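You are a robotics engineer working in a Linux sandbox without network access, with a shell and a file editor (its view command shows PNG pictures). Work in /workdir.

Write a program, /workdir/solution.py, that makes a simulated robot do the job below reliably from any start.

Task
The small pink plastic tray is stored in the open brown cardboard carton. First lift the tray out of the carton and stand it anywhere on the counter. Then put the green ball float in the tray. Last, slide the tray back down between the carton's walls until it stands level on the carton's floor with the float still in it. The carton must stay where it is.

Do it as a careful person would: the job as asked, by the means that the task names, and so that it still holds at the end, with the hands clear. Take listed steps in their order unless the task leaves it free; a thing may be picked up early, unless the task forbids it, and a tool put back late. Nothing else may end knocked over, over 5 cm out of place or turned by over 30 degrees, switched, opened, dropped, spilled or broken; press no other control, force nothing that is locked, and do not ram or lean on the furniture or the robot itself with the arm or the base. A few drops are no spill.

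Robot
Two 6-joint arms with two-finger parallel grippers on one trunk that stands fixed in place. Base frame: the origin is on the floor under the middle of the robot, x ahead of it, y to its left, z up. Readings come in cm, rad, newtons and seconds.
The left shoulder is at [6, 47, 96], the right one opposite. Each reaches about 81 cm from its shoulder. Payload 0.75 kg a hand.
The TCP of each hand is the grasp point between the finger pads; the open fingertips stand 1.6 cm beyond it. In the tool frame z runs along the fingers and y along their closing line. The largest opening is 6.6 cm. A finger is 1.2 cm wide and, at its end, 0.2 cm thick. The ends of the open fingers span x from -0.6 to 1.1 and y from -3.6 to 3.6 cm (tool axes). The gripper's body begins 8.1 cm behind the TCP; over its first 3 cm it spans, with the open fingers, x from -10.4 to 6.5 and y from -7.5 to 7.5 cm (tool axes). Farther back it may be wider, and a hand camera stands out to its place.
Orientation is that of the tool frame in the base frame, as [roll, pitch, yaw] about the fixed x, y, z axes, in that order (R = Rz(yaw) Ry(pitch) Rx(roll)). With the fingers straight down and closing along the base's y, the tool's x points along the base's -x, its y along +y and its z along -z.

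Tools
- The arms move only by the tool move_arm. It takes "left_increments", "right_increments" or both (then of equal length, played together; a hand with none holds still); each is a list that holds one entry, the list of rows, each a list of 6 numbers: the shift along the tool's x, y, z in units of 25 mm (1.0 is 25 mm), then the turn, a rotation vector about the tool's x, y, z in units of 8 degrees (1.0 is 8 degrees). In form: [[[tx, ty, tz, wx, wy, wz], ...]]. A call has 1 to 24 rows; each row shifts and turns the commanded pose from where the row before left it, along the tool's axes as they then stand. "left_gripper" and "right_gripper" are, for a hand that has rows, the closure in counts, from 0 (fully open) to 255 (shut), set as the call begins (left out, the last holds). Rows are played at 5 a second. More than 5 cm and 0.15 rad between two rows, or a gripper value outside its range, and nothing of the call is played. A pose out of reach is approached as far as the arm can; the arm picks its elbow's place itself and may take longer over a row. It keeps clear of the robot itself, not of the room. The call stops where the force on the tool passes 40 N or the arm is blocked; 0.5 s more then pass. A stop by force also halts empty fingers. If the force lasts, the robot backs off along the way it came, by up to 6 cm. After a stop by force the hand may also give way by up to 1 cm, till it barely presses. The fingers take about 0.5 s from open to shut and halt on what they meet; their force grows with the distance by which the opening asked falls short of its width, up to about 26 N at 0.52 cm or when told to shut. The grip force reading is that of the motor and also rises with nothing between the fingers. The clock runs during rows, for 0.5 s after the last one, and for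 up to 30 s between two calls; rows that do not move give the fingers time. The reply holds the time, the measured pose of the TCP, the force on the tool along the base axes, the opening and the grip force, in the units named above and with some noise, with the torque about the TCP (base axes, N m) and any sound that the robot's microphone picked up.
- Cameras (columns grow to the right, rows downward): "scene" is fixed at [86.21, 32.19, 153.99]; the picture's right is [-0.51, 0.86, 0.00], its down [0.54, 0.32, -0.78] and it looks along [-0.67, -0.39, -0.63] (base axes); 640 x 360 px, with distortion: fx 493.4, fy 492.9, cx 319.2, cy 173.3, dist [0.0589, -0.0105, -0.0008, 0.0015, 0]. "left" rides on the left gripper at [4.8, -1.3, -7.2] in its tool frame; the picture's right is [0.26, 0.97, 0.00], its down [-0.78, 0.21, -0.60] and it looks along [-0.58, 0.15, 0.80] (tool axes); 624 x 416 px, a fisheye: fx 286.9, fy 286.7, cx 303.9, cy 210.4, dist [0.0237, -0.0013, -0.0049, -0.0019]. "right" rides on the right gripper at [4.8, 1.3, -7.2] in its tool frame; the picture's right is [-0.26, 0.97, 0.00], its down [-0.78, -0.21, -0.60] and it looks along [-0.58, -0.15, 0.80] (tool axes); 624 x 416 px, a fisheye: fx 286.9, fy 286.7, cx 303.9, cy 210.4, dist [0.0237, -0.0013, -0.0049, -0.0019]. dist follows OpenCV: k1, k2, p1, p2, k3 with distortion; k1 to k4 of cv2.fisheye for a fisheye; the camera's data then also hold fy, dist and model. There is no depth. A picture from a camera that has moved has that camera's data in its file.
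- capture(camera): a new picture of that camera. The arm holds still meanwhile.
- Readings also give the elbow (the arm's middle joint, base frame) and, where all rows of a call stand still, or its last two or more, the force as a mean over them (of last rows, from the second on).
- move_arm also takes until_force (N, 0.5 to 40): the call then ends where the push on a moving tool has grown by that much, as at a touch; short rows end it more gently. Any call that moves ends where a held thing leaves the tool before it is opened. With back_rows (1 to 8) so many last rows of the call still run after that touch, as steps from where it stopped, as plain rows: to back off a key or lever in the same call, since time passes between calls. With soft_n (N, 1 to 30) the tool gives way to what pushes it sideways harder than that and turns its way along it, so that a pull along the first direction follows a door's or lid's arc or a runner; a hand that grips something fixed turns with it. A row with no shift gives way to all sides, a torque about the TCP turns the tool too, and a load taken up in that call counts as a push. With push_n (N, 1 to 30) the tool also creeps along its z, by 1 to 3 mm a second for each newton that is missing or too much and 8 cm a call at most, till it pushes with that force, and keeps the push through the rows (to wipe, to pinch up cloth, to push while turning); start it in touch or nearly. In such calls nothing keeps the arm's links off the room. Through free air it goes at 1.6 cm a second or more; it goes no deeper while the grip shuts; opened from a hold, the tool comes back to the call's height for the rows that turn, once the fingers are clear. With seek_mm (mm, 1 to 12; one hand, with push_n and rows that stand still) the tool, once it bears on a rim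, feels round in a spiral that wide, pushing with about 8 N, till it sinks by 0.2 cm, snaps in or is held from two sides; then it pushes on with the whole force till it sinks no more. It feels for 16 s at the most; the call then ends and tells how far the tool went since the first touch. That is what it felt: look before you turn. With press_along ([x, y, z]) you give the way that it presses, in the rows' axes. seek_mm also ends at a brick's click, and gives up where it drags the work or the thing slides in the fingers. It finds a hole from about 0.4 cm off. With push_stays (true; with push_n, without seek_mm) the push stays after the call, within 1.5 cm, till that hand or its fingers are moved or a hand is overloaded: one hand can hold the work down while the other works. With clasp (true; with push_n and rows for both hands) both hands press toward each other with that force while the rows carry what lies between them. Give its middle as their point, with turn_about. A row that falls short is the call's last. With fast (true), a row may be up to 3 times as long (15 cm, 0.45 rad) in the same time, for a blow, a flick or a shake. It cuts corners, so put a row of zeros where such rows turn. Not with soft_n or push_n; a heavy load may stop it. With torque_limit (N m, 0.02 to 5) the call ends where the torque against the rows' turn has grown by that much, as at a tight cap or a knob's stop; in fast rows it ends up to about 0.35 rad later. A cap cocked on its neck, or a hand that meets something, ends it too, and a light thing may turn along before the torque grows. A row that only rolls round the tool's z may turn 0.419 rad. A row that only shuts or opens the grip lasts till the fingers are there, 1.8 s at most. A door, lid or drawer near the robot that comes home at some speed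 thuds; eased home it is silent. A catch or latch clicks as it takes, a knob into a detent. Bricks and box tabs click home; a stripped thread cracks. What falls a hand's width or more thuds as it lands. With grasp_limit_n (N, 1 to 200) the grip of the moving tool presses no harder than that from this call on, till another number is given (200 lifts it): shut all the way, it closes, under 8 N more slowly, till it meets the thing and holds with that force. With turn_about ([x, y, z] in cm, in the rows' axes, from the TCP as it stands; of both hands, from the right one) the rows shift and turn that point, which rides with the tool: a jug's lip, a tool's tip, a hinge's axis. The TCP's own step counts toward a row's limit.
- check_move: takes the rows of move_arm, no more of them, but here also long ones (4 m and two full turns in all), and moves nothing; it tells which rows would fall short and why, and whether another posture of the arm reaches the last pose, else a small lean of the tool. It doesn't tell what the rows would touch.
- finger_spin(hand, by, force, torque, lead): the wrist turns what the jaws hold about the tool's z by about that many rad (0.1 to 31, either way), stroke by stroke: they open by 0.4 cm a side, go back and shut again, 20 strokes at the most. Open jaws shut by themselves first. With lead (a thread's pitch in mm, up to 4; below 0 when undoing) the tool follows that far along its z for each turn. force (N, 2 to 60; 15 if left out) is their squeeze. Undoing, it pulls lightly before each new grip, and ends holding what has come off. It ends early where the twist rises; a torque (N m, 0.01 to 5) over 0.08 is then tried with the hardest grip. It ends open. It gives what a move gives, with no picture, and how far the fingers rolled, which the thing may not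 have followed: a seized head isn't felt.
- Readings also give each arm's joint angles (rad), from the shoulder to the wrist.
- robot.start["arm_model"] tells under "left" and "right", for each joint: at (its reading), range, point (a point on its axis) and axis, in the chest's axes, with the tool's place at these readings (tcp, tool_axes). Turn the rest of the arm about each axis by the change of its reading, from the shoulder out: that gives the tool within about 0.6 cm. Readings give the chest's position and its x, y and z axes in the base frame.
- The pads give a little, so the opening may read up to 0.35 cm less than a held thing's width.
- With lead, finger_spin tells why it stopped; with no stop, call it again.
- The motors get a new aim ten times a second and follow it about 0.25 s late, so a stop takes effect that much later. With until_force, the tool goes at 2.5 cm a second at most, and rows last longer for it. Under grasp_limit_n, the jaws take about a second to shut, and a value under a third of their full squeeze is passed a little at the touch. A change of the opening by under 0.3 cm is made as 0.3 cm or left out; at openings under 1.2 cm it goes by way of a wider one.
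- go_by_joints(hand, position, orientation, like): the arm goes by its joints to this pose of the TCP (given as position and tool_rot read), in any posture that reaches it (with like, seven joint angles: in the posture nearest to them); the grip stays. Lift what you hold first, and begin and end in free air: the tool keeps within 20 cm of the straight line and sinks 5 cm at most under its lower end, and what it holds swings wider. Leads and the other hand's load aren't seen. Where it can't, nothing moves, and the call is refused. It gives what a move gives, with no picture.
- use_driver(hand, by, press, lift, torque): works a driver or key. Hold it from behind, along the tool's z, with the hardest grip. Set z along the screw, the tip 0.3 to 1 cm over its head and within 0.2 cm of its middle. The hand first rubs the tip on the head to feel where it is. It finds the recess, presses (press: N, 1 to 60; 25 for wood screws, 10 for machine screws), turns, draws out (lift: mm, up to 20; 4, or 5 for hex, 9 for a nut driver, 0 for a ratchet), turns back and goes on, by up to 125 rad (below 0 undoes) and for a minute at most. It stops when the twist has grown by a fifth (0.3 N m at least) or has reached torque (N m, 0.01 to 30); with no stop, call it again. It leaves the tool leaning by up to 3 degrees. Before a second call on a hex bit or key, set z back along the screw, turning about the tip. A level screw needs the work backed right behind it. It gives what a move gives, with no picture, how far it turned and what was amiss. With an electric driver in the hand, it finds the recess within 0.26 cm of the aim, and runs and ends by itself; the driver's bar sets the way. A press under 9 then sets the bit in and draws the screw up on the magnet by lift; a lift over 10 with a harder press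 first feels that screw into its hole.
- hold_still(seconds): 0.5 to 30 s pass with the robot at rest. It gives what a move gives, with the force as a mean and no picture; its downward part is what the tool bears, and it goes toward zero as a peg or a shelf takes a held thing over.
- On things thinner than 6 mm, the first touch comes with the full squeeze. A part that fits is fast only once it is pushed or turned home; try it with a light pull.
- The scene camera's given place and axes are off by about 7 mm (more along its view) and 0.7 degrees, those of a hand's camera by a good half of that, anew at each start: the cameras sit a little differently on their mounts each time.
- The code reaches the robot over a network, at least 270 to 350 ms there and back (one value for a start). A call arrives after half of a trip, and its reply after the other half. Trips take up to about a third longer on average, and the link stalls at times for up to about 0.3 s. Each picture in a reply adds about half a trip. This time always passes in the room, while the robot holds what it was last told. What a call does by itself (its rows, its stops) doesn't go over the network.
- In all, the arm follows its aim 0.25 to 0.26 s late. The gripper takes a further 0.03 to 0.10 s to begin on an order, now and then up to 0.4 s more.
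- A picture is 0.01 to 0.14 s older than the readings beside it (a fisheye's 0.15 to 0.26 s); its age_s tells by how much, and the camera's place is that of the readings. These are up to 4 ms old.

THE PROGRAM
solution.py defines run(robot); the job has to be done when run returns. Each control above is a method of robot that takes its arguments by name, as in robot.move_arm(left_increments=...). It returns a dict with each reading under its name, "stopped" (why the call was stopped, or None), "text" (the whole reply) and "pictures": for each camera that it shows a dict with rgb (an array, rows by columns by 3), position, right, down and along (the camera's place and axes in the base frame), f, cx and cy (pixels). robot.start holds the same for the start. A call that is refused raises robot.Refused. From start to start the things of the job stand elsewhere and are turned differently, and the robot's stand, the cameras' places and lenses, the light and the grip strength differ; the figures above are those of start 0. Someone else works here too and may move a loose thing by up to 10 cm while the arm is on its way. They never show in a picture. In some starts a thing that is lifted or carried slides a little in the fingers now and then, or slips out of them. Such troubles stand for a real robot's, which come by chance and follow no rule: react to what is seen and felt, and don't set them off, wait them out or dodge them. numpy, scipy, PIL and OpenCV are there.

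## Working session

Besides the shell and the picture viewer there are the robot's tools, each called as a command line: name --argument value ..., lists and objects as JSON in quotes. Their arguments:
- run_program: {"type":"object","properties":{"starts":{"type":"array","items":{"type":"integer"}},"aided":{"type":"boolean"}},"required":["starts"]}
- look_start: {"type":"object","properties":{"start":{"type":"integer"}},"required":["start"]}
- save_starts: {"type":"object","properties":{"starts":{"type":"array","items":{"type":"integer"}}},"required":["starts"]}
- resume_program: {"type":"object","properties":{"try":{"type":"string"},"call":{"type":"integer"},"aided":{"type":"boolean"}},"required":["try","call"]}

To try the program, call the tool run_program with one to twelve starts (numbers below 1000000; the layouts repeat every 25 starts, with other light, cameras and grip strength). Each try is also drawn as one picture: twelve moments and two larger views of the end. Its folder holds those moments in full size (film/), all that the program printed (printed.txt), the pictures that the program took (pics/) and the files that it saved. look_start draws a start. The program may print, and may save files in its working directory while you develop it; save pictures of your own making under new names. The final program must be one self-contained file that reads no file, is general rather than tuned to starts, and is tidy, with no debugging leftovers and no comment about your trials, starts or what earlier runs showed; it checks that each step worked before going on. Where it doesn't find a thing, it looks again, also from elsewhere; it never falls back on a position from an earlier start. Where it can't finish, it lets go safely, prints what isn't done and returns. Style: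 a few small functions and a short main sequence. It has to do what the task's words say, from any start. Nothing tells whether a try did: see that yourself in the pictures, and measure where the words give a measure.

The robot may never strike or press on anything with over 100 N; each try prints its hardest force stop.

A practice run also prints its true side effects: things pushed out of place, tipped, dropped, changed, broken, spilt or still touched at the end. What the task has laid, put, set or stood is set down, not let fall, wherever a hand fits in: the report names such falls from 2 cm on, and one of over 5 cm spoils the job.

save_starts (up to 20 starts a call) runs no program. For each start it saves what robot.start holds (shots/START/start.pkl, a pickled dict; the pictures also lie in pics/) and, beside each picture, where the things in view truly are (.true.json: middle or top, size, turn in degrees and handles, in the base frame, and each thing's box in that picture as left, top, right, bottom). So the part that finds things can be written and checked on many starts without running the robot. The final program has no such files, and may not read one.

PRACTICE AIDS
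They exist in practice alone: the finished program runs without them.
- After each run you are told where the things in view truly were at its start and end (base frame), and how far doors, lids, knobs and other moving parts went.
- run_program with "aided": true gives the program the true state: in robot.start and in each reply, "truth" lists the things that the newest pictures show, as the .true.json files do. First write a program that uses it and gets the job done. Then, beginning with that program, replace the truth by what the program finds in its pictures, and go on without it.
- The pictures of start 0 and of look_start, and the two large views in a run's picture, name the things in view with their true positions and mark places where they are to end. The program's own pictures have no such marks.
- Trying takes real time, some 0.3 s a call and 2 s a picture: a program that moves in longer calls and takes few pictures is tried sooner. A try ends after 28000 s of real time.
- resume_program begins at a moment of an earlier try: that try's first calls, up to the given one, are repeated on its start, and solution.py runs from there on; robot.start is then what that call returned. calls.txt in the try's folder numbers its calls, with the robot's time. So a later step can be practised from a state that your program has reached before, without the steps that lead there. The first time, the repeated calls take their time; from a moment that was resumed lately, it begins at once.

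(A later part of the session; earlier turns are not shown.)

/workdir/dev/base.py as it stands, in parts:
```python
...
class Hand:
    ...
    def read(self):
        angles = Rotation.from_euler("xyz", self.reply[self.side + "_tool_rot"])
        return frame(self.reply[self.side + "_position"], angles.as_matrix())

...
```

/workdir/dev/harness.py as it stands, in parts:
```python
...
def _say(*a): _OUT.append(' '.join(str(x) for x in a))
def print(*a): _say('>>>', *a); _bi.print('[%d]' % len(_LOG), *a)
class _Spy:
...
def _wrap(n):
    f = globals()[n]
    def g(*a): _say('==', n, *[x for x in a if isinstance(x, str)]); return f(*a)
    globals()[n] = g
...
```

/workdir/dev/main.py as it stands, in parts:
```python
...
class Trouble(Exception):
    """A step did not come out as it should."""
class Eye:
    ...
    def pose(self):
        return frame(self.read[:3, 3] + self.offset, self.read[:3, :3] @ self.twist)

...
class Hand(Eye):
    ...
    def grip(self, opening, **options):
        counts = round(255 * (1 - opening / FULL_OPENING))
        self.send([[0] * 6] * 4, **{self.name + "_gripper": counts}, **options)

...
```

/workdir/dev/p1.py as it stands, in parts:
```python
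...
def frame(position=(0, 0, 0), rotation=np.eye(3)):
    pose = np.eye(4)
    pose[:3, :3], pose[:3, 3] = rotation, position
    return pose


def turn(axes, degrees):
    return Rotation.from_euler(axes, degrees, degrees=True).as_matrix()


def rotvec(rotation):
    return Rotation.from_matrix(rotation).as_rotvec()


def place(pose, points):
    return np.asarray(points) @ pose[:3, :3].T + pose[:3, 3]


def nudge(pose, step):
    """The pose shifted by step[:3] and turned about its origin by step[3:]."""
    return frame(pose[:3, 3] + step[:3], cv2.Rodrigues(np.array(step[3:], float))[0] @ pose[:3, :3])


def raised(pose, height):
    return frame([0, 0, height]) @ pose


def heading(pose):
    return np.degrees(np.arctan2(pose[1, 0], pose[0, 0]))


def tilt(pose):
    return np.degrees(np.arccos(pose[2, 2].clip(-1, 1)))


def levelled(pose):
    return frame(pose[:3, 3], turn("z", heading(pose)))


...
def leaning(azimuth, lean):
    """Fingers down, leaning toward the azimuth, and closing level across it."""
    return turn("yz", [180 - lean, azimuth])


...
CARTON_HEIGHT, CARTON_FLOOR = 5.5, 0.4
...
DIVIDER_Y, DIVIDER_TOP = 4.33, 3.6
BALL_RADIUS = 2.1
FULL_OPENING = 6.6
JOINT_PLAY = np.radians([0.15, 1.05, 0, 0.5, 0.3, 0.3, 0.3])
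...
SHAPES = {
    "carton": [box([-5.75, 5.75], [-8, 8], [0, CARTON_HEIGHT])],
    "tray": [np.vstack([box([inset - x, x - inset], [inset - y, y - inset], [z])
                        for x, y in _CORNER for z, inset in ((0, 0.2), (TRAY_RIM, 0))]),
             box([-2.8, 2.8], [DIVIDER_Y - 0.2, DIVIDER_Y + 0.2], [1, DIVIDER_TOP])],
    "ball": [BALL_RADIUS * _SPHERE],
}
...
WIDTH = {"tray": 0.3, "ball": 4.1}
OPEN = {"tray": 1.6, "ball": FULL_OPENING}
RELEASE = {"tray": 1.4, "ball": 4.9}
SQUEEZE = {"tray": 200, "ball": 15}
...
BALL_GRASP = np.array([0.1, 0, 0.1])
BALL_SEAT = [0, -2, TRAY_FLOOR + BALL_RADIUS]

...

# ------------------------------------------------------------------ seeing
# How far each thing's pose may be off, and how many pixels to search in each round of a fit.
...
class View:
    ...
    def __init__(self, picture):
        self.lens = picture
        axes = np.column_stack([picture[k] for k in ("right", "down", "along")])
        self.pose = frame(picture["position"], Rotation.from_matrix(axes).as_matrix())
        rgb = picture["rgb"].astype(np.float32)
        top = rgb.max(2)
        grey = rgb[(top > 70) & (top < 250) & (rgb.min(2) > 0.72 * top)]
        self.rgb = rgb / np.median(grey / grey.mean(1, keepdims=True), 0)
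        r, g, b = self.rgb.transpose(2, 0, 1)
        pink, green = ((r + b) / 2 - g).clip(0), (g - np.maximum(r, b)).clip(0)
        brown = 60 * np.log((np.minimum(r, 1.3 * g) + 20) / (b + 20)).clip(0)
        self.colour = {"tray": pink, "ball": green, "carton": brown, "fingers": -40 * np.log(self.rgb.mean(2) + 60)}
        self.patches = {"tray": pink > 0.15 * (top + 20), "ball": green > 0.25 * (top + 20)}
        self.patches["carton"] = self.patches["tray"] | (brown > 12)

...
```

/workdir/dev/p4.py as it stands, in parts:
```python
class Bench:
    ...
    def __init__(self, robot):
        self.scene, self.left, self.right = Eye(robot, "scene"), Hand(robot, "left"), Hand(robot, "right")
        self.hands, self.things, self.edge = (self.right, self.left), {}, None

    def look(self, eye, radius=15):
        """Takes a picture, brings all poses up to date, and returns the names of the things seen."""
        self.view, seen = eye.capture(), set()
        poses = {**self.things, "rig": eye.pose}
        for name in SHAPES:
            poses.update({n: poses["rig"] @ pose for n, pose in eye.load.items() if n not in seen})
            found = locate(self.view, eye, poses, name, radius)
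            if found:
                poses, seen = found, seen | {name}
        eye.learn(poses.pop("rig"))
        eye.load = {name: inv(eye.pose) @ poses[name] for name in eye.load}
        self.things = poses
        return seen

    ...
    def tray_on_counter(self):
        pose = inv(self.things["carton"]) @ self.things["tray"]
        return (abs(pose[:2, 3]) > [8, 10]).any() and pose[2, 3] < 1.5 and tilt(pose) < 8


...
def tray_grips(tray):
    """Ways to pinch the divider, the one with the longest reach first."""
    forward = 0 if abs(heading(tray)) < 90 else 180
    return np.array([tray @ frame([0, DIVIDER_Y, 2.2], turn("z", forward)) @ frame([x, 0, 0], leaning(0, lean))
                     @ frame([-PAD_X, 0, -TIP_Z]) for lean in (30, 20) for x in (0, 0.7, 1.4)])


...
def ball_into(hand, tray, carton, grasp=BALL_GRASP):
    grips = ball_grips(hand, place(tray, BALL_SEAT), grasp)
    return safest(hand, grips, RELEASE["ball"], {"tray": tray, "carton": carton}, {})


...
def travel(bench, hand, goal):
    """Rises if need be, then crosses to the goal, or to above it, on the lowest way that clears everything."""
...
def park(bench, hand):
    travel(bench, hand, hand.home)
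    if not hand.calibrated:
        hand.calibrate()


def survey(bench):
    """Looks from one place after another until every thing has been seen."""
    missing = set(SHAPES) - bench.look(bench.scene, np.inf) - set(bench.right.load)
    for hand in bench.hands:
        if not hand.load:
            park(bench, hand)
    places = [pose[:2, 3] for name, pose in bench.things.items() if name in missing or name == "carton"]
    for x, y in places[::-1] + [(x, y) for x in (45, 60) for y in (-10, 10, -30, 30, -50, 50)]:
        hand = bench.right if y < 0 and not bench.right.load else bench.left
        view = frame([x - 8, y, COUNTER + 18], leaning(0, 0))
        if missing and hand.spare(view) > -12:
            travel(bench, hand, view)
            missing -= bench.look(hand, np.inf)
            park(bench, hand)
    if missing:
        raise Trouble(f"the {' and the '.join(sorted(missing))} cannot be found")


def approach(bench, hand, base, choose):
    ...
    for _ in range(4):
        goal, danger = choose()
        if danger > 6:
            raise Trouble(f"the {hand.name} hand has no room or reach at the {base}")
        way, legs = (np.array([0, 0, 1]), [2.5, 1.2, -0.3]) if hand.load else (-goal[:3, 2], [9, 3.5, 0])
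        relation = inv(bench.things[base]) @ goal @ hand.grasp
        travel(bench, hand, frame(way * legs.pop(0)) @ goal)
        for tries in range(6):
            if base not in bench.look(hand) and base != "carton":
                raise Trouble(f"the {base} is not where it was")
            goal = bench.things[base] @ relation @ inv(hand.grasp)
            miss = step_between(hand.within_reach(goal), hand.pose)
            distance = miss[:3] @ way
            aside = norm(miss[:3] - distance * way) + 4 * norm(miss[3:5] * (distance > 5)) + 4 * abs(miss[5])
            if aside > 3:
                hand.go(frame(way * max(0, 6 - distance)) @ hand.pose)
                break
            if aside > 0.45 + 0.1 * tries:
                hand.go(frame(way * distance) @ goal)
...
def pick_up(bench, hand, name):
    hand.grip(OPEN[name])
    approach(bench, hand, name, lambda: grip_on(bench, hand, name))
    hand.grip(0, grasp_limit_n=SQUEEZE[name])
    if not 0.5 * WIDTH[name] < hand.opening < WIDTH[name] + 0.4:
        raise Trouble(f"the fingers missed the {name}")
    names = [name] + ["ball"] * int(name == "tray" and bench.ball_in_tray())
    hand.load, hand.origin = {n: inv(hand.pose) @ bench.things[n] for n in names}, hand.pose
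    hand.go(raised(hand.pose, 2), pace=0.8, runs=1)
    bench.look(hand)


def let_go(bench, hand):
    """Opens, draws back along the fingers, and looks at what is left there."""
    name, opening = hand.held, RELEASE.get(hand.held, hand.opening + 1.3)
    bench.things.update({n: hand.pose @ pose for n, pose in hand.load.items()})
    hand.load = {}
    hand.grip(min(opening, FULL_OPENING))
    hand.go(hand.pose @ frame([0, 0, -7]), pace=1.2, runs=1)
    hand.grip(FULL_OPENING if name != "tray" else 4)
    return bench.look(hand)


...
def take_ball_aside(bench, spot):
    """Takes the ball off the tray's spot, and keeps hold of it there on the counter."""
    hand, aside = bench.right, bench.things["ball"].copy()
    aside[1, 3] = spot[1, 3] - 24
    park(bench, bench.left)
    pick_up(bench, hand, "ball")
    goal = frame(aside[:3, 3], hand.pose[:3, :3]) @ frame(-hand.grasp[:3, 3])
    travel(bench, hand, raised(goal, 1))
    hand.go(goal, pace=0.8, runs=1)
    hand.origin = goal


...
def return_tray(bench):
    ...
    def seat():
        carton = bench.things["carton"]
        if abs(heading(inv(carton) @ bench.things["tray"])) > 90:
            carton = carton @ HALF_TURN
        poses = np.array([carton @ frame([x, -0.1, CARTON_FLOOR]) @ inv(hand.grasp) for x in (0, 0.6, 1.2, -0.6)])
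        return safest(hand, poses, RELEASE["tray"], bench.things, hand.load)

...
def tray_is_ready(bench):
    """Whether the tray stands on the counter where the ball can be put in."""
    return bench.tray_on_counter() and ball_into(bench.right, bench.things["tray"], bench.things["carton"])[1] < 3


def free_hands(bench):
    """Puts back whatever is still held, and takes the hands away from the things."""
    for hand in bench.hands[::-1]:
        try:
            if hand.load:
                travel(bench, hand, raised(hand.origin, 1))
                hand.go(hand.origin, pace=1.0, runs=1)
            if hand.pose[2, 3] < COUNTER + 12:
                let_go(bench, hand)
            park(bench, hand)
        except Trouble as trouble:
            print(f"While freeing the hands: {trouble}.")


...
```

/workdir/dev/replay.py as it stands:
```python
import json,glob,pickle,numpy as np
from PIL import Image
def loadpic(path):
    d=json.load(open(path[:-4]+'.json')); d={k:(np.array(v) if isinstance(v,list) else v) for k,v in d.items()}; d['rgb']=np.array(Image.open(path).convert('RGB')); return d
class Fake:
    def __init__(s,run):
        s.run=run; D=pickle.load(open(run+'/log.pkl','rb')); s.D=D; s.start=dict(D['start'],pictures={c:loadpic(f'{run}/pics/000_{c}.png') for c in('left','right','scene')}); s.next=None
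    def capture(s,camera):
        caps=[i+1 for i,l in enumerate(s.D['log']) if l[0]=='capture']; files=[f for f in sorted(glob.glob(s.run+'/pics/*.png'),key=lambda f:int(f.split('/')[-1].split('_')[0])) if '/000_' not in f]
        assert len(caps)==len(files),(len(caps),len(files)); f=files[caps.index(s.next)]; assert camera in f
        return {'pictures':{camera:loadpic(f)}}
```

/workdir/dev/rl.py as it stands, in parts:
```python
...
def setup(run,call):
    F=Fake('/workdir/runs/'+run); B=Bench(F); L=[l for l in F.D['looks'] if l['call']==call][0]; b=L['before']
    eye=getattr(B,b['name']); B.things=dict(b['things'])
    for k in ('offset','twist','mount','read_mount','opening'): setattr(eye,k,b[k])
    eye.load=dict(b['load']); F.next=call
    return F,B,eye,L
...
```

```bash
cd /workdir/dev; python - <<'E'
s=open('p1.py').read()
s=s.replace('"ball": [BALL_RADIUS * _SPHERE],','"ball": [BALL_OUTLINE * _SPHERE],')
s=s.replace('BALL_RADIUS = 2.1\n','BALL_RADIUS, BALL_OUTLINE = 2.1, 2.18\n')
s=s.replace('''self.colour = {"tray": pink, "ball": green, "carton": brown, "fingers": -40 * np.log(self.rgb.mean(2) + 60)}''',
'''dark = -40 * np.log(self.rgb.mean(2) + 60)
        self.colour = {"tray": pink, "ball": g - (r + b) / 2, "carton": brown, "fingers": dark}''')
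s=s.replace('OPEN = {"tray": 1.6','OPEN = {"tray": 1.4').replace('RELEASE = {"tray": 1.4','RELEASE = {"tray": 1.3')
s=s.replace('BALL_SEAT =','PINCH = np.array([0, DIVIDER_Y, 1.9])\nBALL_SEAT =')
s=s.replace('''# ------------------------------------------------------------------ seeing''','''def pinched(grasp):
    """The tray's pose in the tool frame, put right so that its divider lies flat between the pads."""
    divider = grasp @ frame(PINCH)
    return nudge(divider, np.r_[0, -divider[1, 3], 0, np.cross(divider[:3, 1], [0, divider[1, 1], 0])]) @ frame(-PINCH)


# ------------------------------------------------------------------ seeing''')
open('p1.py','w').write(s)

s=open('p4.py').read()
s=s.replace('''        self.hands, self.things, self.edge = (self.right, self.left), {}, None
''','''        self.hands, self.things, self.edge, self.set_down = (self.right, self.left), {}, None, set()
''')
s=s.replace('''        poses = {**self.things, "rig": eye.pose}
''','''        poses = {name: levelled(pose) if tilt(pose) < 5 or name == "ball" else pose for name, pose in self.things.items()}
        poses["rig"] = eye.pose
''')
s=s.replace('tray @ frame([0, DIVIDER_Y, 2.2], turn("z", forward))','tray @ frame(PINCH, turn("z", forward))')
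s=s.replace('''    missing = set(SHAPES) - bench.look(bench.scene, np.inf) - set(bench.right.load)
    for hand in bench.hands:
        if not hand.load:
            park(bench, hand)
    places = [pose[:2, 3] for name, pose in bench.things.items() if name in missing or name == "carton"]
    for x, y in places[::-1] + [(x, y) for x in (45, 60) for y in (-10, 10, -30, 30, -50, 50)]:
        hand = bench.right if y < 0 and not bench.right.load else bench.left
''','''    before = {name: bench.things.pop(name) for name in ("tray", "ball") if name in bench.things}
    missing = set(SHAPES) - bench.look(bench.scene, np.inf)
    for hand in bench.hands:
        park(bench, hand)
    if missing:
        missing -= bench.look(bench.scene, np.inf)
    places = [pose[:2, 3] for name, pose in {**before, **bench.things}.items() if name in missing or name == "carton"]
    for x, y in places + [(x, y) for x in (45, 60) for y in (-10, 10, -30, 30, -50, 50)]:
        hand = bench.right if y < 0 else bench.left
''')
s=s.replace('''    if missing:
        raise Trouble(f"the {' and the '.join(sorted(missing))} cannot be found")
''','''    return missing
''')
s=s.replace('''            if base not in bench.look(hand) and base != "carton":
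                raise Trouble(f"the {base} is not where it was")
''','''            for name in {base, *hand.load} - bench.look(hand) - {"carton"}:
                raise Trouble(f"the {name} is not where it was")
''')
s=s.replace('''    hand.load, hand.origin = {n: inv(hand.pose) @ bench.things[n] for n in names}, hand.pose
''','''    hand.load, hand.origin = {n: inv(hand.pose) @ bench.things[n] for n in names}, bench.things[name]
    if name == "tray":
        hand.load[name] = pinched(hand.grasp)
    bench.set_down.discard(name)
''')
s=s.replace('''    hand.load = {}
    hand.grip(min''','''    bench.set_down.add(name)
    hand.load = {}
    hand.grip(min''')
s=s.replace('''    hand.origin = goal
''','''    hand.origin = bench.things["ball"] = goal @ hand.grasp
''')
s=s.replace('frame([x, -0.1, CARTON_FLOOR])','frame([x, -0.25, CARTON_FLOOR])')
s=s.replace('''    """Whether the tray stands on the counter where the ball can be put in."""
    return bench.tray_on_counter() and ball_into(bench.right, bench.things["tray"], bench.things["carton"])[1] < 3
''','''    """Whether the tray has been stood on the counter where the ball can be put in."""
    return ("tray" in bench.set_down and bench.tray_on_counter()
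            and ball_into(bench.right, bench.things["tray"], bench.things["carton"])[1] < 3)
''')
s=s.replace('''                travel(bench, hand, raised(hand.origin, 1))
                hand.go(hand.origin, pace=1.0, runs=1)
''','''                travel(bench, hand, raised(hand.origin @ inv(hand.grasp), 1))
                hand.go(hand.origin @ inv(hand.grasp), pace=1.0, runs=1)
''')
s=s.replace('''            survey(bench)
            if not''','''            missing = survey(bench)
            if missing:
                print(f"The {' and the '.join(sorted(missing))} cannot be found.")
                break
            if not''')
open('p4.py','w').write(s)
s=open('harness.py').read()
s=s.replace("def g(*a): _say('==', n, *[x for x in a if isinstance(x, str)]); return f(*a)","def g(*a): _say('==', n, *[x for x in a if isinstance(x, str)]); return f(*a)")
open('harness.py','w').write(s)
E
cat > t_held.py <<'E'
from rl import *
for run,calls in (('007_start5',(93,97,99,102)),('007_start11',(100,105,107)),('007_start14',(142,146,148,150))):
    load=None
    for c in calls:
        F,B,eye,L=setup(run,c)
        if load is None: eye.load['tray']=pinched(eye.load['tray'])
        else: eye.load=load
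        seen=B.look(eye); load=dict(eye.load); T=L['truth']; p=inv(B.things['carton'])@B.things['tray']
        print(run,c,seen,load['tray'][:3,3],np.degrees(rotvec(load['tray'][:3,:3]@leaning(0,30))),'ERR',place(p,[0,0,1.8])-np.array(T['tray']['centre'])+[*T['carton']['centre'][:2],92],'yaw %.1f/%s tilt %.1f/%s'%(heading(p),T['tray']['yaw']+90,tilt(p),T['tray']['tilt']),'ball',(inv(B.things['tray'])@B.things['ball'])[:3,3])
E
python t_held.py
```

```text
007_start5 93 {'ball', 'carton', 'tray'} [ 1.16 -4.32  3.14] [ 0.05 -0.29 -0.16] ERR [-0.36 -0.23  0.11] yaw 1.0/2.0 tilt 0.1/0 ball [-0.15 -2.16  2.53]
007_start5 97 {'ball', 'carton', 'tray'} [ 1.19 -4.32  3.18] [ 0.04 -0.21 -0.01] ERR [-0.24 -0.14  0.39] yaw -2.6/-1.0 tilt 2.3/2 ball [-0.12 -2.21  2.54]
007_start5 99 {'ball', 'carton', 'tray'} [ 1.19 -4.32  3.18] [ 0.06 -0.21  0.02] ERR [-0.19 -0.07  0.19] yaw -5.4/-4.0 tilt 6.1/7 ball [-0.08 -2.24  2.52]
007_start5 102 {'ball', 'carton', 'tray'} [ 1.26 -4.3   3.52] [ 0.05 -2.27  0.04] ERR [-0.08 -0.13 -0.11] yaw -5.7/-4.0 tilt 8.0/6 ball [-0.03 -2.26  2.63]
007_start11 100 {'ball', 'carton', 'tray'} [ 1.44 -4.3   3.5 ] [-0.01  1.98  0.03] ERR [ 0.   -0.13  0.04] yaw -0.4/0.0 tilt 1.7/1 ball [-0.11 -2.05  2.54]
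007_start11 105 {'ball', 'carton', 'tray'} [ 1.45 -4.31  3.49] [0.03 1.92 0.11] ERR [-0.29  0.1   0.01] yaw -4.8/-5.0 tilt 4.7/4 ball [-0.08 -2.06  2.54]
007_start11 107 {'ball', 'carton', 'tray'} [ 1.49 -4.25  3.68] [-0.23  2.56  0.53] ERR [ 0.   -0.03 -0.01] yaw -6.2/-5.0 tilt 7.1/6 ball [-0.06 -2.11  2.57]
007_start14 142 {'ball', 'carton', 'tray'} [ 1.41 -4.33  3.36] [ 0.09 -0.17 -0.03] ERR [0.07 0.   0.12] yaw 10.5/11.0 tilt 0.4/1 ball [ 0.68 -2.1   2.48]
007_start14 146 {'carton', 'tray'} [ 1.4  -4.33  3.66] [ 0.12 -3.3  -0.04] ERR [0.05 0.06 0.04] yaw 1.2/1.0 tilt 3.0/3 ball [ 0.67 -2.1   2.71]
007_start14 148 {'carton', 'tray'} [ 1.4  -4.33  3.67] [ 0.13 -3.27 -0.05] ERR [-0.01  0.08 -0.03] yaw -0.2/0.0 tilt 0.8/1 ball [ 0.67 -2.11  2.72]
007_start14 150 {'carton', 'tray'} [ 1.94 -4.3   4.52] [ 0.   -0.88  0.08] ERR [-0.08 -0.01  0.06] yaw 0.4/1.0 tilt 2.1/2 ball [ 0.62 -2.13  3.75]
```

```bash
cd /workdir/dev; python - <<'E'
s=open('p4.py').read()
s=s.replace('''            for name in {base, *hand.load} - bench.look(hand) - {"carton"}:
                raise Trouble(f"the {name} is not where it was")
''','''            missing = {base, *(hand.load if len(legs) > 1 else ())} - {"carton"} - bench.look(hand)
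            if missing:
                raise Trouble(f"the {missing.pop()} is not where it was")
''')
open('p4.py','w').write(s)
E
cat p1.py p2.py p3.py p4.py > main.py; cat main.py harness.py > ../solution.py
```

```text
(no output)
```

run_program --starts '[3,4,6,7,8,9,10,12]' --aided true

```text
start 3: the program ran to its end; ended at 145 s after 81 calls; force stops 0; side effects: none; picture: runs/009_start3/film.png
truly, at the start (base frame, cm): pink desk tray middle [50.3, 2.0, 94.2], turned -90.0 degrees; glass counter top [76.5, -10.0, 92.0], turned -90.0 degrees; ball float middle [52.1, -13.5, 94.1], turned -156.0 degrees; line carton top [50.3, 2.0, 92.4], turned 0.0 degrees; open line carton middle [50.3, 2.0, 94.7], turned 0.0 degrees
truly, at the end (base frame, cm): pink desk tray middle [51.1, 1.9, 94.2], turned -90.0 degrees; ball float middle [50.7, -0.1, 94.9], turned 172.0 degrees; line carton top [50.3, 2.0, 92.4], turned 0.0 degrees; open line carton middle [50.3, 2.0, 94.7], turned 0.0 degrees; steel washer dish middle [68.0, -45.0, 92.7], turned -90.0 degrees; brass shim washer middle [69.2, -46.2, 92.4], turned -90.0 degrees
[81] Done: the tray stands in the carton with the ball in it.

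start 4: the program ran to its end; ended at 143 s after 85 calls; force stops 0; side effects: none; picture: runs/009_start4/film.png
truly, at the start (base frame, cm): pink desk tray middle [40.1, 12.0, 94.2], turned -90.0 degrees; glass counter top [76.5, 0.0, 92.0], turned -90.0 degrees; ball float middle [48.5, -6.7, 94.1], turned -136.0 degrees; line carton top [40.1, 12.0, 92.4], turned 0.0 degrees; open line carton middle [40.1, 12.0, 94.7], turned 0.0 degrees; toothbrush middle [66.0, -58.0, 92.8], turned -93.0 degrees
truly, at the end (base frame, cm): pink desk tray middle [41.0, 12.1, 94.2], turned -90.0 degrees; glass counter top [76.5, 0.0, 92.0], turned -90.0 degrees; ball float middle [41.1, 10.1, 94.9], turned 175.0 degrees; line carton top [40.1, 12.0, 92.4], turned 0.0 degrees; open line carton middle [40.1, 12.0, 94.7], turned 0.0 degrees; steel washer dish middle [68.0, -35.0, 92.7], turned -90.0 degrees
[85] Done: the tray stands in the carton with the ball in it.

start 6: the program ran to its end; ended at 196 s after 108 calls; force stops 0; side effects: none; picture: runs/009_start6/film.png
truly, at the start (base frame, cm): pink desk tray middle [45.9, 12.0, 94.2], turned -90.0 degrees; glass counter top [81.5, 0.0, 92.0], turned -90.0 degrees; ball float middle [48.1, -4.5, 94.1], turned 70.0 degrees; line carton top [45.9, 12.0, 92.4], turned 0.0 degrees; open line carton middle [45.9, 12.0, 94.7], turned 0.0 degrees
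truly, at the end (base frame, cm): pink desk tray middle [46.3, 11.8, 94.2], turned -90.0 degrees; ball float middle [46.1, 9.8, 94.9], turned 17.0 degrees; line carton top [45.9, 12.0, 92.4], turned 0.0 degrees; open line carton middle [45.9, 12.0, 94.7], turned 0.0 degrees; steel washer dish middle [73.0, -35.0, 92.7], turned -90.0 degrees
[72] Trouble: the ball is not where it was.
[108] Done: the tray stands in the carton with the ball in it.

start 7: the program ran to its end; ended at 140 s after 79 calls; force stops 0; side effects: none; picture: runs/009_start7/film.png
truly, at the start (base frame, cm): pink desk tray middle [42.1, 12.0, 94.2], turned -90.0 degrees; ball float middle [45.1, -3.1, 94.1], turned 19.0 degrees; line carton top [42.1, 12.0, 92.4], turned 0.0 degrees; open line carton middle [42.1, 12.0, 94.7], turned 0.0 degrees; toothbrush middle [66.0, -58.0, 92.8], turned -93.0 degrees
truly, at the end (base frame, cm): pink desk tray middle [43.0, 11.8, 94.2], turned -90.0 degrees; ball float middle [42.6, 9.7, 94.9], turned -6.0 degrees; line carton top [42.1, 12.0, 92.4], turned 0.0 degrees; open line carton middle [42.1, 12.0, 94.7], turned 0.0 degrees; steel washer dish middle [68.0, -35.0, 92.7], turned -90.0 degrees; brass shim washer middle [69.2, -36.2, 92.4], turned -90.0 degrees
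[79] Done: the tray stands in the carton with the ball in it.

start 8: the program ran to its end; ended at 144 s after 84 calls; force stops 0; side effects: none; picture: runs/009_start8/film.png
truly, at the start (base frame, cm): pink desk tray middle [44.1, 12.0, 94.2], turned -90.0 degrees; glass counter top [81.5, 0.0, 92.0], turned -90.0 degrees; ball float middle [53.0, -3.1, 94.1], turned 172.0 degrees; line carton top [44.1, 12.0, 92.4], turned 0.0 degrees; open line carton middle [44.1, 12.0, 94.7], turned 0.0 degrees
truly, at the end (base frame, cm): pink desk tray middle [44.1, 11.7, 94.2], turned -90.0 degrees; ball float middle [43.8, 9.7, 94.9], turned 104.0 degrees; line carton top [44.1, 12.0, 92.4], turned 0.0 degrees; open line carton middle [44.1, 12.0, 94.7], turned 0.0 degrees; steel washer dish middle [73.0, -35.0, 92.7], turned -90.0 degrees
[84] Done: the tray stands in the carton with the ball in it.

start 9: the program ran to its end; ended at 143 s after 86 calls; force stops 0; side effects: none; picture: runs/009_start9/film.png
truly, at the start (base frame, cm): pink desk tray middle [37.0, 17.0, 94.2], turned -90.0 degrees; glass counter top [76.5, 5.0, 92.0], turned -90.0 degrees; ball float middle [45.0, 1.4, 94.1], turned -135.0 degrees; line carton top [37.0, 17.0, 92.4], turned 0.0 degrees; open line carton middle [37.0, 17.0, 94.7], turned 0.0 degrees; toothbrush middle [66.0, -53.0, 92.8], turned -93.0 degrees
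truly, at the end (base frame, cm): pink desk tray middle [37.4, 16.6, 94.2], turned -90.0 degrees; glass counter top [76.5, 5.0, 92.0], turned -90.0 degrees; ball float middle [37.1, 14.5, 94.9], turned 176.0 degrees; line carton top [37.0, 17.0, 92.4], turned 0.0 degrees; open line carton middle [37.0, 17.0, 94.7], turned 0.0 degrees; steel washer dish middle [68.0, -30.0, 92.7], turned -90.0 degrees; toothbrush middle [66.0, -53.0, 92.8], turned -93.0 degrees
[86] Done: the tray stands in the carton with the ball in it.

start 10: the program ran to its end; ended at 140 s after 76 calls; force stops 0; side effects: none; picture: runs/009_start10/film.png
truly, at the start (base frame, cm): pink desk tray middle [38.9, 7.0, 94.2], turned -90.0 degrees; glass counter top [71.5, -5.0, 92.0], turned -90.0 degrees; ball float middle [44.9, -10.6, 94.1], turned -120.0 degrees; line carton top [38.9, 7.0, 92.4], turned 0.0 degrees; open line carton middle [38.9, 7.0, 94.7], turned 0.0 degrees
truly, at the end (base frame, cm): pink desk tray middle [39.6, 6.8, 94.2], turned -90.0 degrees; glass counter top [71.5, -5.0, 92.0], turned -90.0 degrees; ball float middle [39.7, 5.0, 94.9], turned -162.0 degrees; line carton top [38.9, 7.0, 92.4], turned 0.0 degrees; open line carton middle [38.9, 7.0, 94.7], turned 0.0 degrees; steel washer dish middle [63.0, -40.0, 92.7], turned -90.0 degrees; brass shim washer middle [64.2, -41.2, 92.4], turned -90.0 degrees
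[76] Done: the tray stands in the carton with the ball in it.

start 12: the program ran to its end; ended at 444 s after 265 calls; force stops 0; side effects: none; picture: runs/009_start12/film.png
truly, at the start (base frame, cm): pink desk tray middle [46.9, 7.0, 94.2], turned -90.0 degrees; glass counter top [81.5, -5.0, 92.0], turned -90.0 degrees; ball float middle [55.2, -9.3, 94.1], turned -63.0 degrees; line carton top [46.9, 7.0, 92.4], turned 0.0 degrees; open line carton middle [46.9, 7.0, 94.7], turned 0.0 degrees
truly, at the end (base frame, cm): pink desk tray middle [47.6, 6.8, 94.2], turned -91.0 degrees; ball float middle [48.2, 4.1, 94.9], turned -178.0 degrees; line carton top [46.9, 7.0, 92.4], turned 0.0 degrees; open line carton middle [46.9, 7.0, 94.7], turned 0.0 degrees; steel washer dish middle [73.0, -40.0, 92.7], turned -90.0 degrees
[26] Trouble: the left hand is blocked.
[119] Trouble: the ball is not where it was.
[144] Trouble: the ball is not where it was.
[171] Trouble: the ball is not where it was.
[224] Trouble: the ball is not where it was.
[265] Done: the tray stands in the carton with the ball in it.
```

```bash
cd /workdir; cut -c1-170 runs/009_start12/trace.txt | grep -v -- '---- \[(0, 0), (0, 0)\]' | sed -n '28,130p'; echo ......; grep -n -B7 'Trouble: the ball' runs/009_start12/trace.txt runs/009_start6/trace.txt -h | cut -c1-170
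```

```text
      carton seen [(86, 100)] [44.96  7.75 92.  ] 0.1
      tray   seen [(56, 56)] [0.05 0.03 2.2 ] yaw 0.0 tilt 0.0  ERR [ 0.05  0.03 -0.  ] true yaw 0.0 tilt 0
      ball   ---- [(14, 14), (14, 14), 3, (15, 15)]
[15] go left x1 [44.47 12.11 95.8 ] az 0 lean 30 err [-0.03 -0.06  0.19] spare 10.9 open 1.36
[16] grip left 0 -> 0.28
[17] go left x1 [44.66 11.89 98.05] az -1 lean 30 err [-0.15  0.29 -0.32] spare 9.9 open 0.28
[18] look left off [-2.21 -0.11  0.23] [-3.5 -3.6  1.8] edge -10.0
      carton seen [(90, 90)] [44.96  7.75 92.  ] 0.1
      tray   seen [(53, 63), (55, 63)] [-0.45 -0.31  4.02] yaw -0.9 tilt 2.1 inhand [ 1.56 -4.31  3.26] [-0.  -0.4 -0.1]  ERR [-0.45 -0.41  0.12] true yaw 0.0 tilt 0
      ball   ---- [(14, 14), (14, 14), 3, (15, 15)]
== approach carton
[19] go left x1 [ 44.29  11.69 103.  ] az 2 lean 30 err [ 0.06  0.08 -0.02] spare 7.8 open 0.28
[21] go left x2 [ 41.46  -4.96 103.  ] az -10 lean 30 err [ 0.08 -0.17 -0.19] spare -1.7 open 0.28
[22] look left off [-2.41  0.39 -0.17] [-2.2 -3.1 -0.9] edge -10.0
      carton seen [(101, 117)] [44.96  7.75 92.  ] 0.1
      tray   seen [(136, 157)] [ -4.   -16.92   9.19] yaw -10.6 tilt 7.5 inhand [ 1.48 -4.31  3.32] [ 0.  -0.2 -0.1]  ERR [-0.3  -0.02  0.19] true yaw -10.0 tilt 7
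      ball   ---- [(0, 29), (0, 29)]
[23] go left x1 [ 41.35  -4.94 102.47] az -10 lean 30 err [ 0.05  0.08 -0.03] spare -2.3 open 0.28
[24] look left off [-2.37  0.31 -0.24] [-2.6 -2.9 -0.7] edge -10.0
      carton seen [(120, 132)] [44.96  7.75 92.  ] 0.1
      tray   seen [(135, 157)] [ -4.02 -17.16   8.97] yaw -13.2 tilt 7.1 inhand [ 1.47 -4.31  3.33] [ 0.1 -0.3 -0. ]  ERR [-0.12 -0.06  0.07] true yaw -13.0 tilt 6
      ball   ---- [(0, 25), (0, 25)]
[26] go left x2 [ 41.34  -4.95 102.42] az -10 lean 30 err [ 0.12 -0.11 -2.13] spare -2.1 open 0.28
>>> Trouble: the left hand is blocked.
== free_hands
[28] go left x2 [ 41.46  -5.06 103.  ] az -18 lean 34 err [ 0.06 -0.04 -0.58] spare -0.3 open 0.28
[29] go left x1 [ 44.64  12.08 103.  ] az 0 lean 30 err [-0.13 -0.05  0.02] spare 7.3 open 0.28
[30] go left x1 [44.64 12.08 96.03] az 0 lean 30 err [-0.01  0.    0.1 ] spare 10.2 open 0.28
== let_go
[31] grip left 1.3 -> 1.28
[32] go left x1 [ 41.15  12.11 102.02] az 1 lean 30 err [ 0.08 -0.05  0.28] spare 9.9 open 1.28
[33] grip left 4 -> 3.98
[34] look left off [-2.07  0.26  0.1 ] [-2.5 -3.1 -0.3] edge -10.0
      carton seen [(128, 132)] [44.96  7.75 92.  ] 0.1
      tray   seen [(128, 128)] [0.45 0.06 2.25] yaw -0.8 tilt 0.2  ERR [-0.05 -0.04  0.05] true yaw -1.0 tilt 0
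      ball   seen [(30, 41), (30, 41), 3, (29, 40)] [  8.88 -16.98   1.93]  ERR [ 0.58 -0.68 -0.17]
[35] go left x1 [ 32.    30.56 112.  ] az 0 lean 0 err [0.04 0.29 0.17] spare 11.8 open 3.98
[36] go right x1 [ 32.   -30.54 112.  ] az 0 lean 0 err [ 0.01  0.14 -0.16] spare 13.3 open 6.6
== survey
[37] look scene off [0.01 0.05 0.96] [ 0.2 -0.   0.1] edge -10.0
      carton seen [(100, 100)] [44.96  7.75 92.  ] 0.1
      tray   seen [(34, 34), (34, 34), 6, (34, 34)] [0.33 0.25 2.02] yaw -0.9 tilt 0.4  ERR [-0.17  0.15 -0.18] true yaw -1.0 tilt 0
      ball   seen [(60, 60)] [  8.39 -16.58   2.  ]  ERR [ 0.09 -0.28 -0.1 ]
[38] go right x1 [ 32.   -30.54 112.  ] az 0 lean 0 err [-0.05 -0.05  0.25] spare 13.3 open 6.6
[39] go left x1 [ 32.    30.56 112.  ] az 0 lean 0 err [ 0.14  0.04 -0.05] spare 11.8 open 3.98
== stand_tray
== pick_up tray
[40] grip left 1.4 -> 1.38
== approach tray
[41] go left x1 [ 42.02  12.31 104.18] az 0 lean 20 err [-0.11 -0.08 -0.23] spare 6.3 open 1.38
[42] look left off [-1.97  0.41  0.07] [-3.5 -2.6 -1.1] edge -10.0
      carton seen [(104, 105)] [44.96  7.75 92.  ] 0.1
      tray   seen [(116, 116)] [0.42 0.04 2.26] yaw -0.8 tilt 0.2  ERR [-0.08 -0.06  0.06] true yaw -1.0 tilt 0
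      ball   seen [(25, 33), (25, 33), 3, (25, 33)] [  8.94 -17.2    1.69]  ERR [ 0.64 -0.9  -0.41]
[43] go left x1 [43.98 12.12 99.23] az -0 lean 20 err [-0.06  0.01 -0.04] spare 7.5 open 1.38
[44] look left off [-1.96  0.46 -0.03] [-3.5 -2.6 -0.5] edge -10.0
      carton seen [(88, 93)] [44.96  7.75 92.  ] 0.1
      tray   seen [(70, 70)] [0.48 0.07 2.17] yaw -0.9 tilt 0.3  ERR [-0.02 -0.03 -0.03] true yaw -1.0 tilt 0
      ball   ---- [(5, 5), (5, 5), 3, (4, 4)]
[45] go left x1 [45.23 12.15 95.87] az -0 lean 20 err [0.06 0.16 0.05] spare 8.0 open 1.38
[46] grip left 0 -> 0.28
[47] go left x1 [45.32 12.32 97.88] az -0 lean 21 err [-0.1  -0.08 -0.18] spare 7.4 open 0.28
[48] look left off [-1.94  0.38 -0.05] [-3.6 -2.4 -0.3] edge -10.0
      carton seen [(77, 83)] [44.96  7.75 92.  ] 0.1
      tray   seen [(48, 58), (49, 59)] [0.21 0.09 4.07] yaw -1.3 tilt 0.5 inhand [ 1.15 -4.31  3.23] [-0.  -9.8 -0.1]  ERR [-0.09 -0.11 -0.03] true yaw -1.0 tilt 1
      ball   ---- [(12, 12), (12, 12), 3, (12, 12)]
== approach carton
[49] go left x1 [ 45.25  12.15 102.5 ] az -0 lean 20 err [ 0.09  0.08 -0.21] spare 5.4 open 0.32
[50] go left x1 [ 41.68  -5.   102.5 ] az -10 lean 20 err [0.08 0.   0.17] spare -4.0 open 0.28
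[51] look left off [-2.31  0.43 -0.36] [-2.8 -2.6 -0.8] edge -10.0
      carton seen [(103, 115)] [44.96  7.75 92.  ] 0.1
      tray   seen [(139, 155)] [ -4.21 -17.35   9.43] yaw -12.1 tilt 15.0 inhand [ 1.08 -4.33  3.41] [  0.  -11.5  -0.1]  ERR [-0.21 -0.05  0.13] true yaw -14.0 tilt 14
      ball   ---- [(0, 19), (0, 19)]
[53] go left x2 [ 41.66  -4.98 102.45] az -10 lean 18 err [0.15 0.07 0.68] spare -5.0 open 0.28
[54] look left off [-2.33  0.38 -0.43] [-2.6 -2.3 -0.6] edge -10.0
      carton seen [(113, 125)] [44.96  7.75 92.  ] 0.1
      tray   seen [(140, 156)] [ -3.96 -17.33  10.3 ] yaw -12.7 tilt 16.7 inhand [ 1.07 -4.32  3.43] [  0.  -11.7  -0.1]  ERR [-0.26 -0.03  0.1 ] true yaw -15.0 tilt 16
      ball   ---- [(0, 21), (0, 21)]
[56] go left x2 [ 41.65  -4.99 103.21] az -10 lean 18 err [ 0.23  0.05 -0.12] spare -5.3 open 0.28
[57] look left off [-2.3   0.41 -0.32] [-2.7 -2.5 -0.8] edge -10.0
      carton seen [(116, 126)] [44.96  7.75 92.  ] 0.1
      tray   seen [(140, 156)] [ -3.74 -17.27  10.1 ] yaw -12.7 tilt 16.1 inhand [ 1.07 -4.32  3.44] [  0.  -11.6  -0. ]  ERR [-0.24 -0.07  0.1 ] true yaw -15.0 tilt 15
      ball   ---- [(0, 22), (0, 22)]
[59] go left x2 [ 41.65  -4.99 103.06] az -10 lean 18 err [0.06 0.22 1.24] spare -5.2 open 0.28
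[60] look left off [-2.39  0.39 -0.44] [-2.6 -2.7 -0.6] edge -10.0
      carton seen [(149, 155)] [44.96  7.75 92.  ] 0.1
      tray   seen [(140, 156)] [ -4.1  -17.12  11.61] yaw -12.7 tilt 17.7 inhand [ 1.07 -4.31  3.45] [  0.  -11.8  -0. ]  ERR [-0.3  -0.02  0.01] true yaw -15.0 tilt 17
      ball   ---- [(0, 25), (0, 25)]
[62] go left x2 [ 41.65  -4.99 104.49] az -10 lean 18 err [0.12 0.22 0.97] spare -6.0 open 0.28
[63] look left off [-2.45  0.39 -0.35] [-2.5 -2.8 -0.5] edge -10.0
      carton seen [(134, 140)] [44.96  7.75 92.  ] 0.1
      tray   seen [(145, 161)] [ -3.96 -17.15  12.68] yaw -12.5 tilt 18.5 inhand [ 1.31 -4.31  3.75] [  0.1 -10.4  -0. ]  ERR [-0.36 -0.05  0.18] true yaw -15.0 tilt 17
      ball   ---- [(0, 28), (0, 28)]
[65] go left x2 [ 41.68  -5.   105.79] az -10 lean 20 err [-0.12  0.17  0.78] spare -6.3 open 0.28
[66] look left off [-2.44  0.43 -0.31] [-2.5 -2.6 -0.5] edge -10.0
      carton seen [(125, 126)] [44.96  7.75 92.  ] 0.1
      tray   seen [(145, 161)] [ -4.16 -17.26  13.5 ] yaw -13.4 tilt 19.3 inhand [ 1.31 -4.31  3.76] [  0.1 -10.4  -0. ]  ERR [-0.26  0.04  0.1 ] true yaw -16.0 tilt 18
      ball   ---- [(0, 30), (0, 30)]
[67] go left x1 [ 41.68  -5.   106.62] az -10 lean 20 err [ 0.05 -0.   -0.25] spare -6.7 open 0.28
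[69] go left x2 [41.68 -5.   98.49] az -10 lean 20 err [ 0.05 -0.1   0.17] spare -3.4 open 0.28
[70] look left off [-2.22  0.37 -0.29] [-2.7 -2.4 -0.9] edge -10.0
      carton seen [(75, 96), (75, 96), 8, (8, 68)] [44.96  7.75 92.  ] 0.1
      tray   seen [(147, 161)] [ -3.68 -17.44   5.15] yaw -11.9 tilt 11.1 inhand [ 1.31 -4.31  3.75] [  0.1 -10.3  -0.1]  ERR [-0.18 -0.14  0.15] true yaw -13.0 tilt 10
......
221-      ball   ---- [(14, 14), (14, 14)]
222-== approach carton
223-[118] go right x1 [39.37 -4.45 97.92] az 0 lean 30 err [ 0.06 -0.07 -0.13] spare 7.6 open 0.28
224-[119] look right off [-2.45  0.98  0.01] [-1.4 -0.2 -1.5] edge -10.0
225-      carton ---- [(39, 103), (42, 104), 8, (28, 80)]
226-      tray   seen [(117, 148), (116, 148)] [ -4.94 -16.52   4.17] yaw -0.2 tilt 0.9 inhand [ 1.26 -4.26  3.21] [0.1 0.7 0.2]  ERR [-0.04 -0.12  0.07] true yaw 0.0 til
227-      ball   ---- [(12, 12), (13, 13)]
228:>>> Trouble: the ball is not where it was.
--
269-      ball   ---- [(13, 13), (13, 13)]
270-== approach carton
271-[143] go right x1 [39.47 -4.46 97.81] az 0 lean 30 err [-0.3   0.12 -0.07] spare 7.7 open 0.28
272-[144] look right off [-2.52  0.97  0.02] [-1.2 -0.  -1.4] edge -10.0
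273-      carton ---- [(45, 106), (44, 106), 8, (29, 80)]
274-      tray   seen [(118, 148), (118, 148)] [ -5.3  -16.28   4.23] yaw 0.1 tilt 0.5 inhand [ 1.28 -4.25  3.08] [0.1 0.4 0.2]  ERR [-0.1  -0.08  0.13] true yaw 1.0 tilt
275-      ball   ---- [(13, 13), (13, 13)]
276:>>> Trouble: the ball is not where it was.
--
322-      ball   ---- [(13, 13), (15, 15)]
323-== approach carton
324-[170] go right x1 [39.7  -4.43 97.66] az 0 lean 30 err [-0.09  0.02  0.16] spare 7.6 open 0.28
325-[171] look right off [-2.42  0.99  0.03] [-1.3  0.1 -1.7] edge -10.0
326-      carton ---- [(46, 106), (43, 106), 8, (31, 82)]
327-      tray   seen [(117, 153), (118, 153)] [ -5.08 -16.41   4.45] yaw 0.0 tilt 0.6 inhand [ 1.4  -4.29  2.81] [0.1 0.2 0.2]  ERR [ 0.02 -0.11  0.05] true yaw 0.0 tilt
328-      ball   ---- [(14, 14), (14, 14)]
329:>>> Trouble: the ball is not where it was.
--
423-== approach carton
424-[221] go left x1 [ 39.31  -4.59 102.  ] az -3 lean 30 err [ 0.11  0.01 -0.12] spare -1.4 open 0.28
425-[223] go left x2 [ 45.72  11.83 102.  ] az 0 lean 39 err [-0.07  0.35 -0.02] spare 9.2 open 0.28
426-[224] look left off [-2.21  0.46 -0.04] [-1.8 -2.6 -0.5] edge -10.0
427-      carton seen [(35, 35)] [44.96  7.75 92.  ] 0.1
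428-      tray   seen [(128, 142)] [1.03 0.19 9.14] yaw -1.0 tilt 1.0 inhand [ 1.24 -4.33  2.32] [-0.  7. -0.]  ERR [-0.47  0.29 -0.06] true yaw -1.0 tilt 11
429-      ball   ---- [(1, 19), (1, 27)]
430:>>> Trouble: the ball is not where it was.
--
129-== approach carton
130-[70] go left x1 [ 41.35  -0.62 103.  ] az -9 lean 30 err [-0.01  0.05  0.  ] spare 0.6 open 0.29
131-[71] go left x1 [ 44.66  16.96 103.  ] az -1 lean 37 err [ 0.   -0.18  0.18] spare 12.3 open 0.29
132-[72] look left off [-2.52  1.15  0.04] [1.7 1.6 0.4] edge -9.0
133-      carton seen [(27, 27)] [43.87 12.93 92.  ] -0.4
134-      tray   seen [(120, 127)] [ 1.3  -0.34  9.7 ] yaw 0.9 tilt 2.7 inhand [ 1.76 -4.29  2.84] [-0.1 10.4  0.1]  ERR [-0.3  -0.14  0.4 ] true yaw 1.0 tilt 7
135-      ball   ---- [(11, 11), (11, 11)]
136:>>> Trouble: the ball is not where it was.
```

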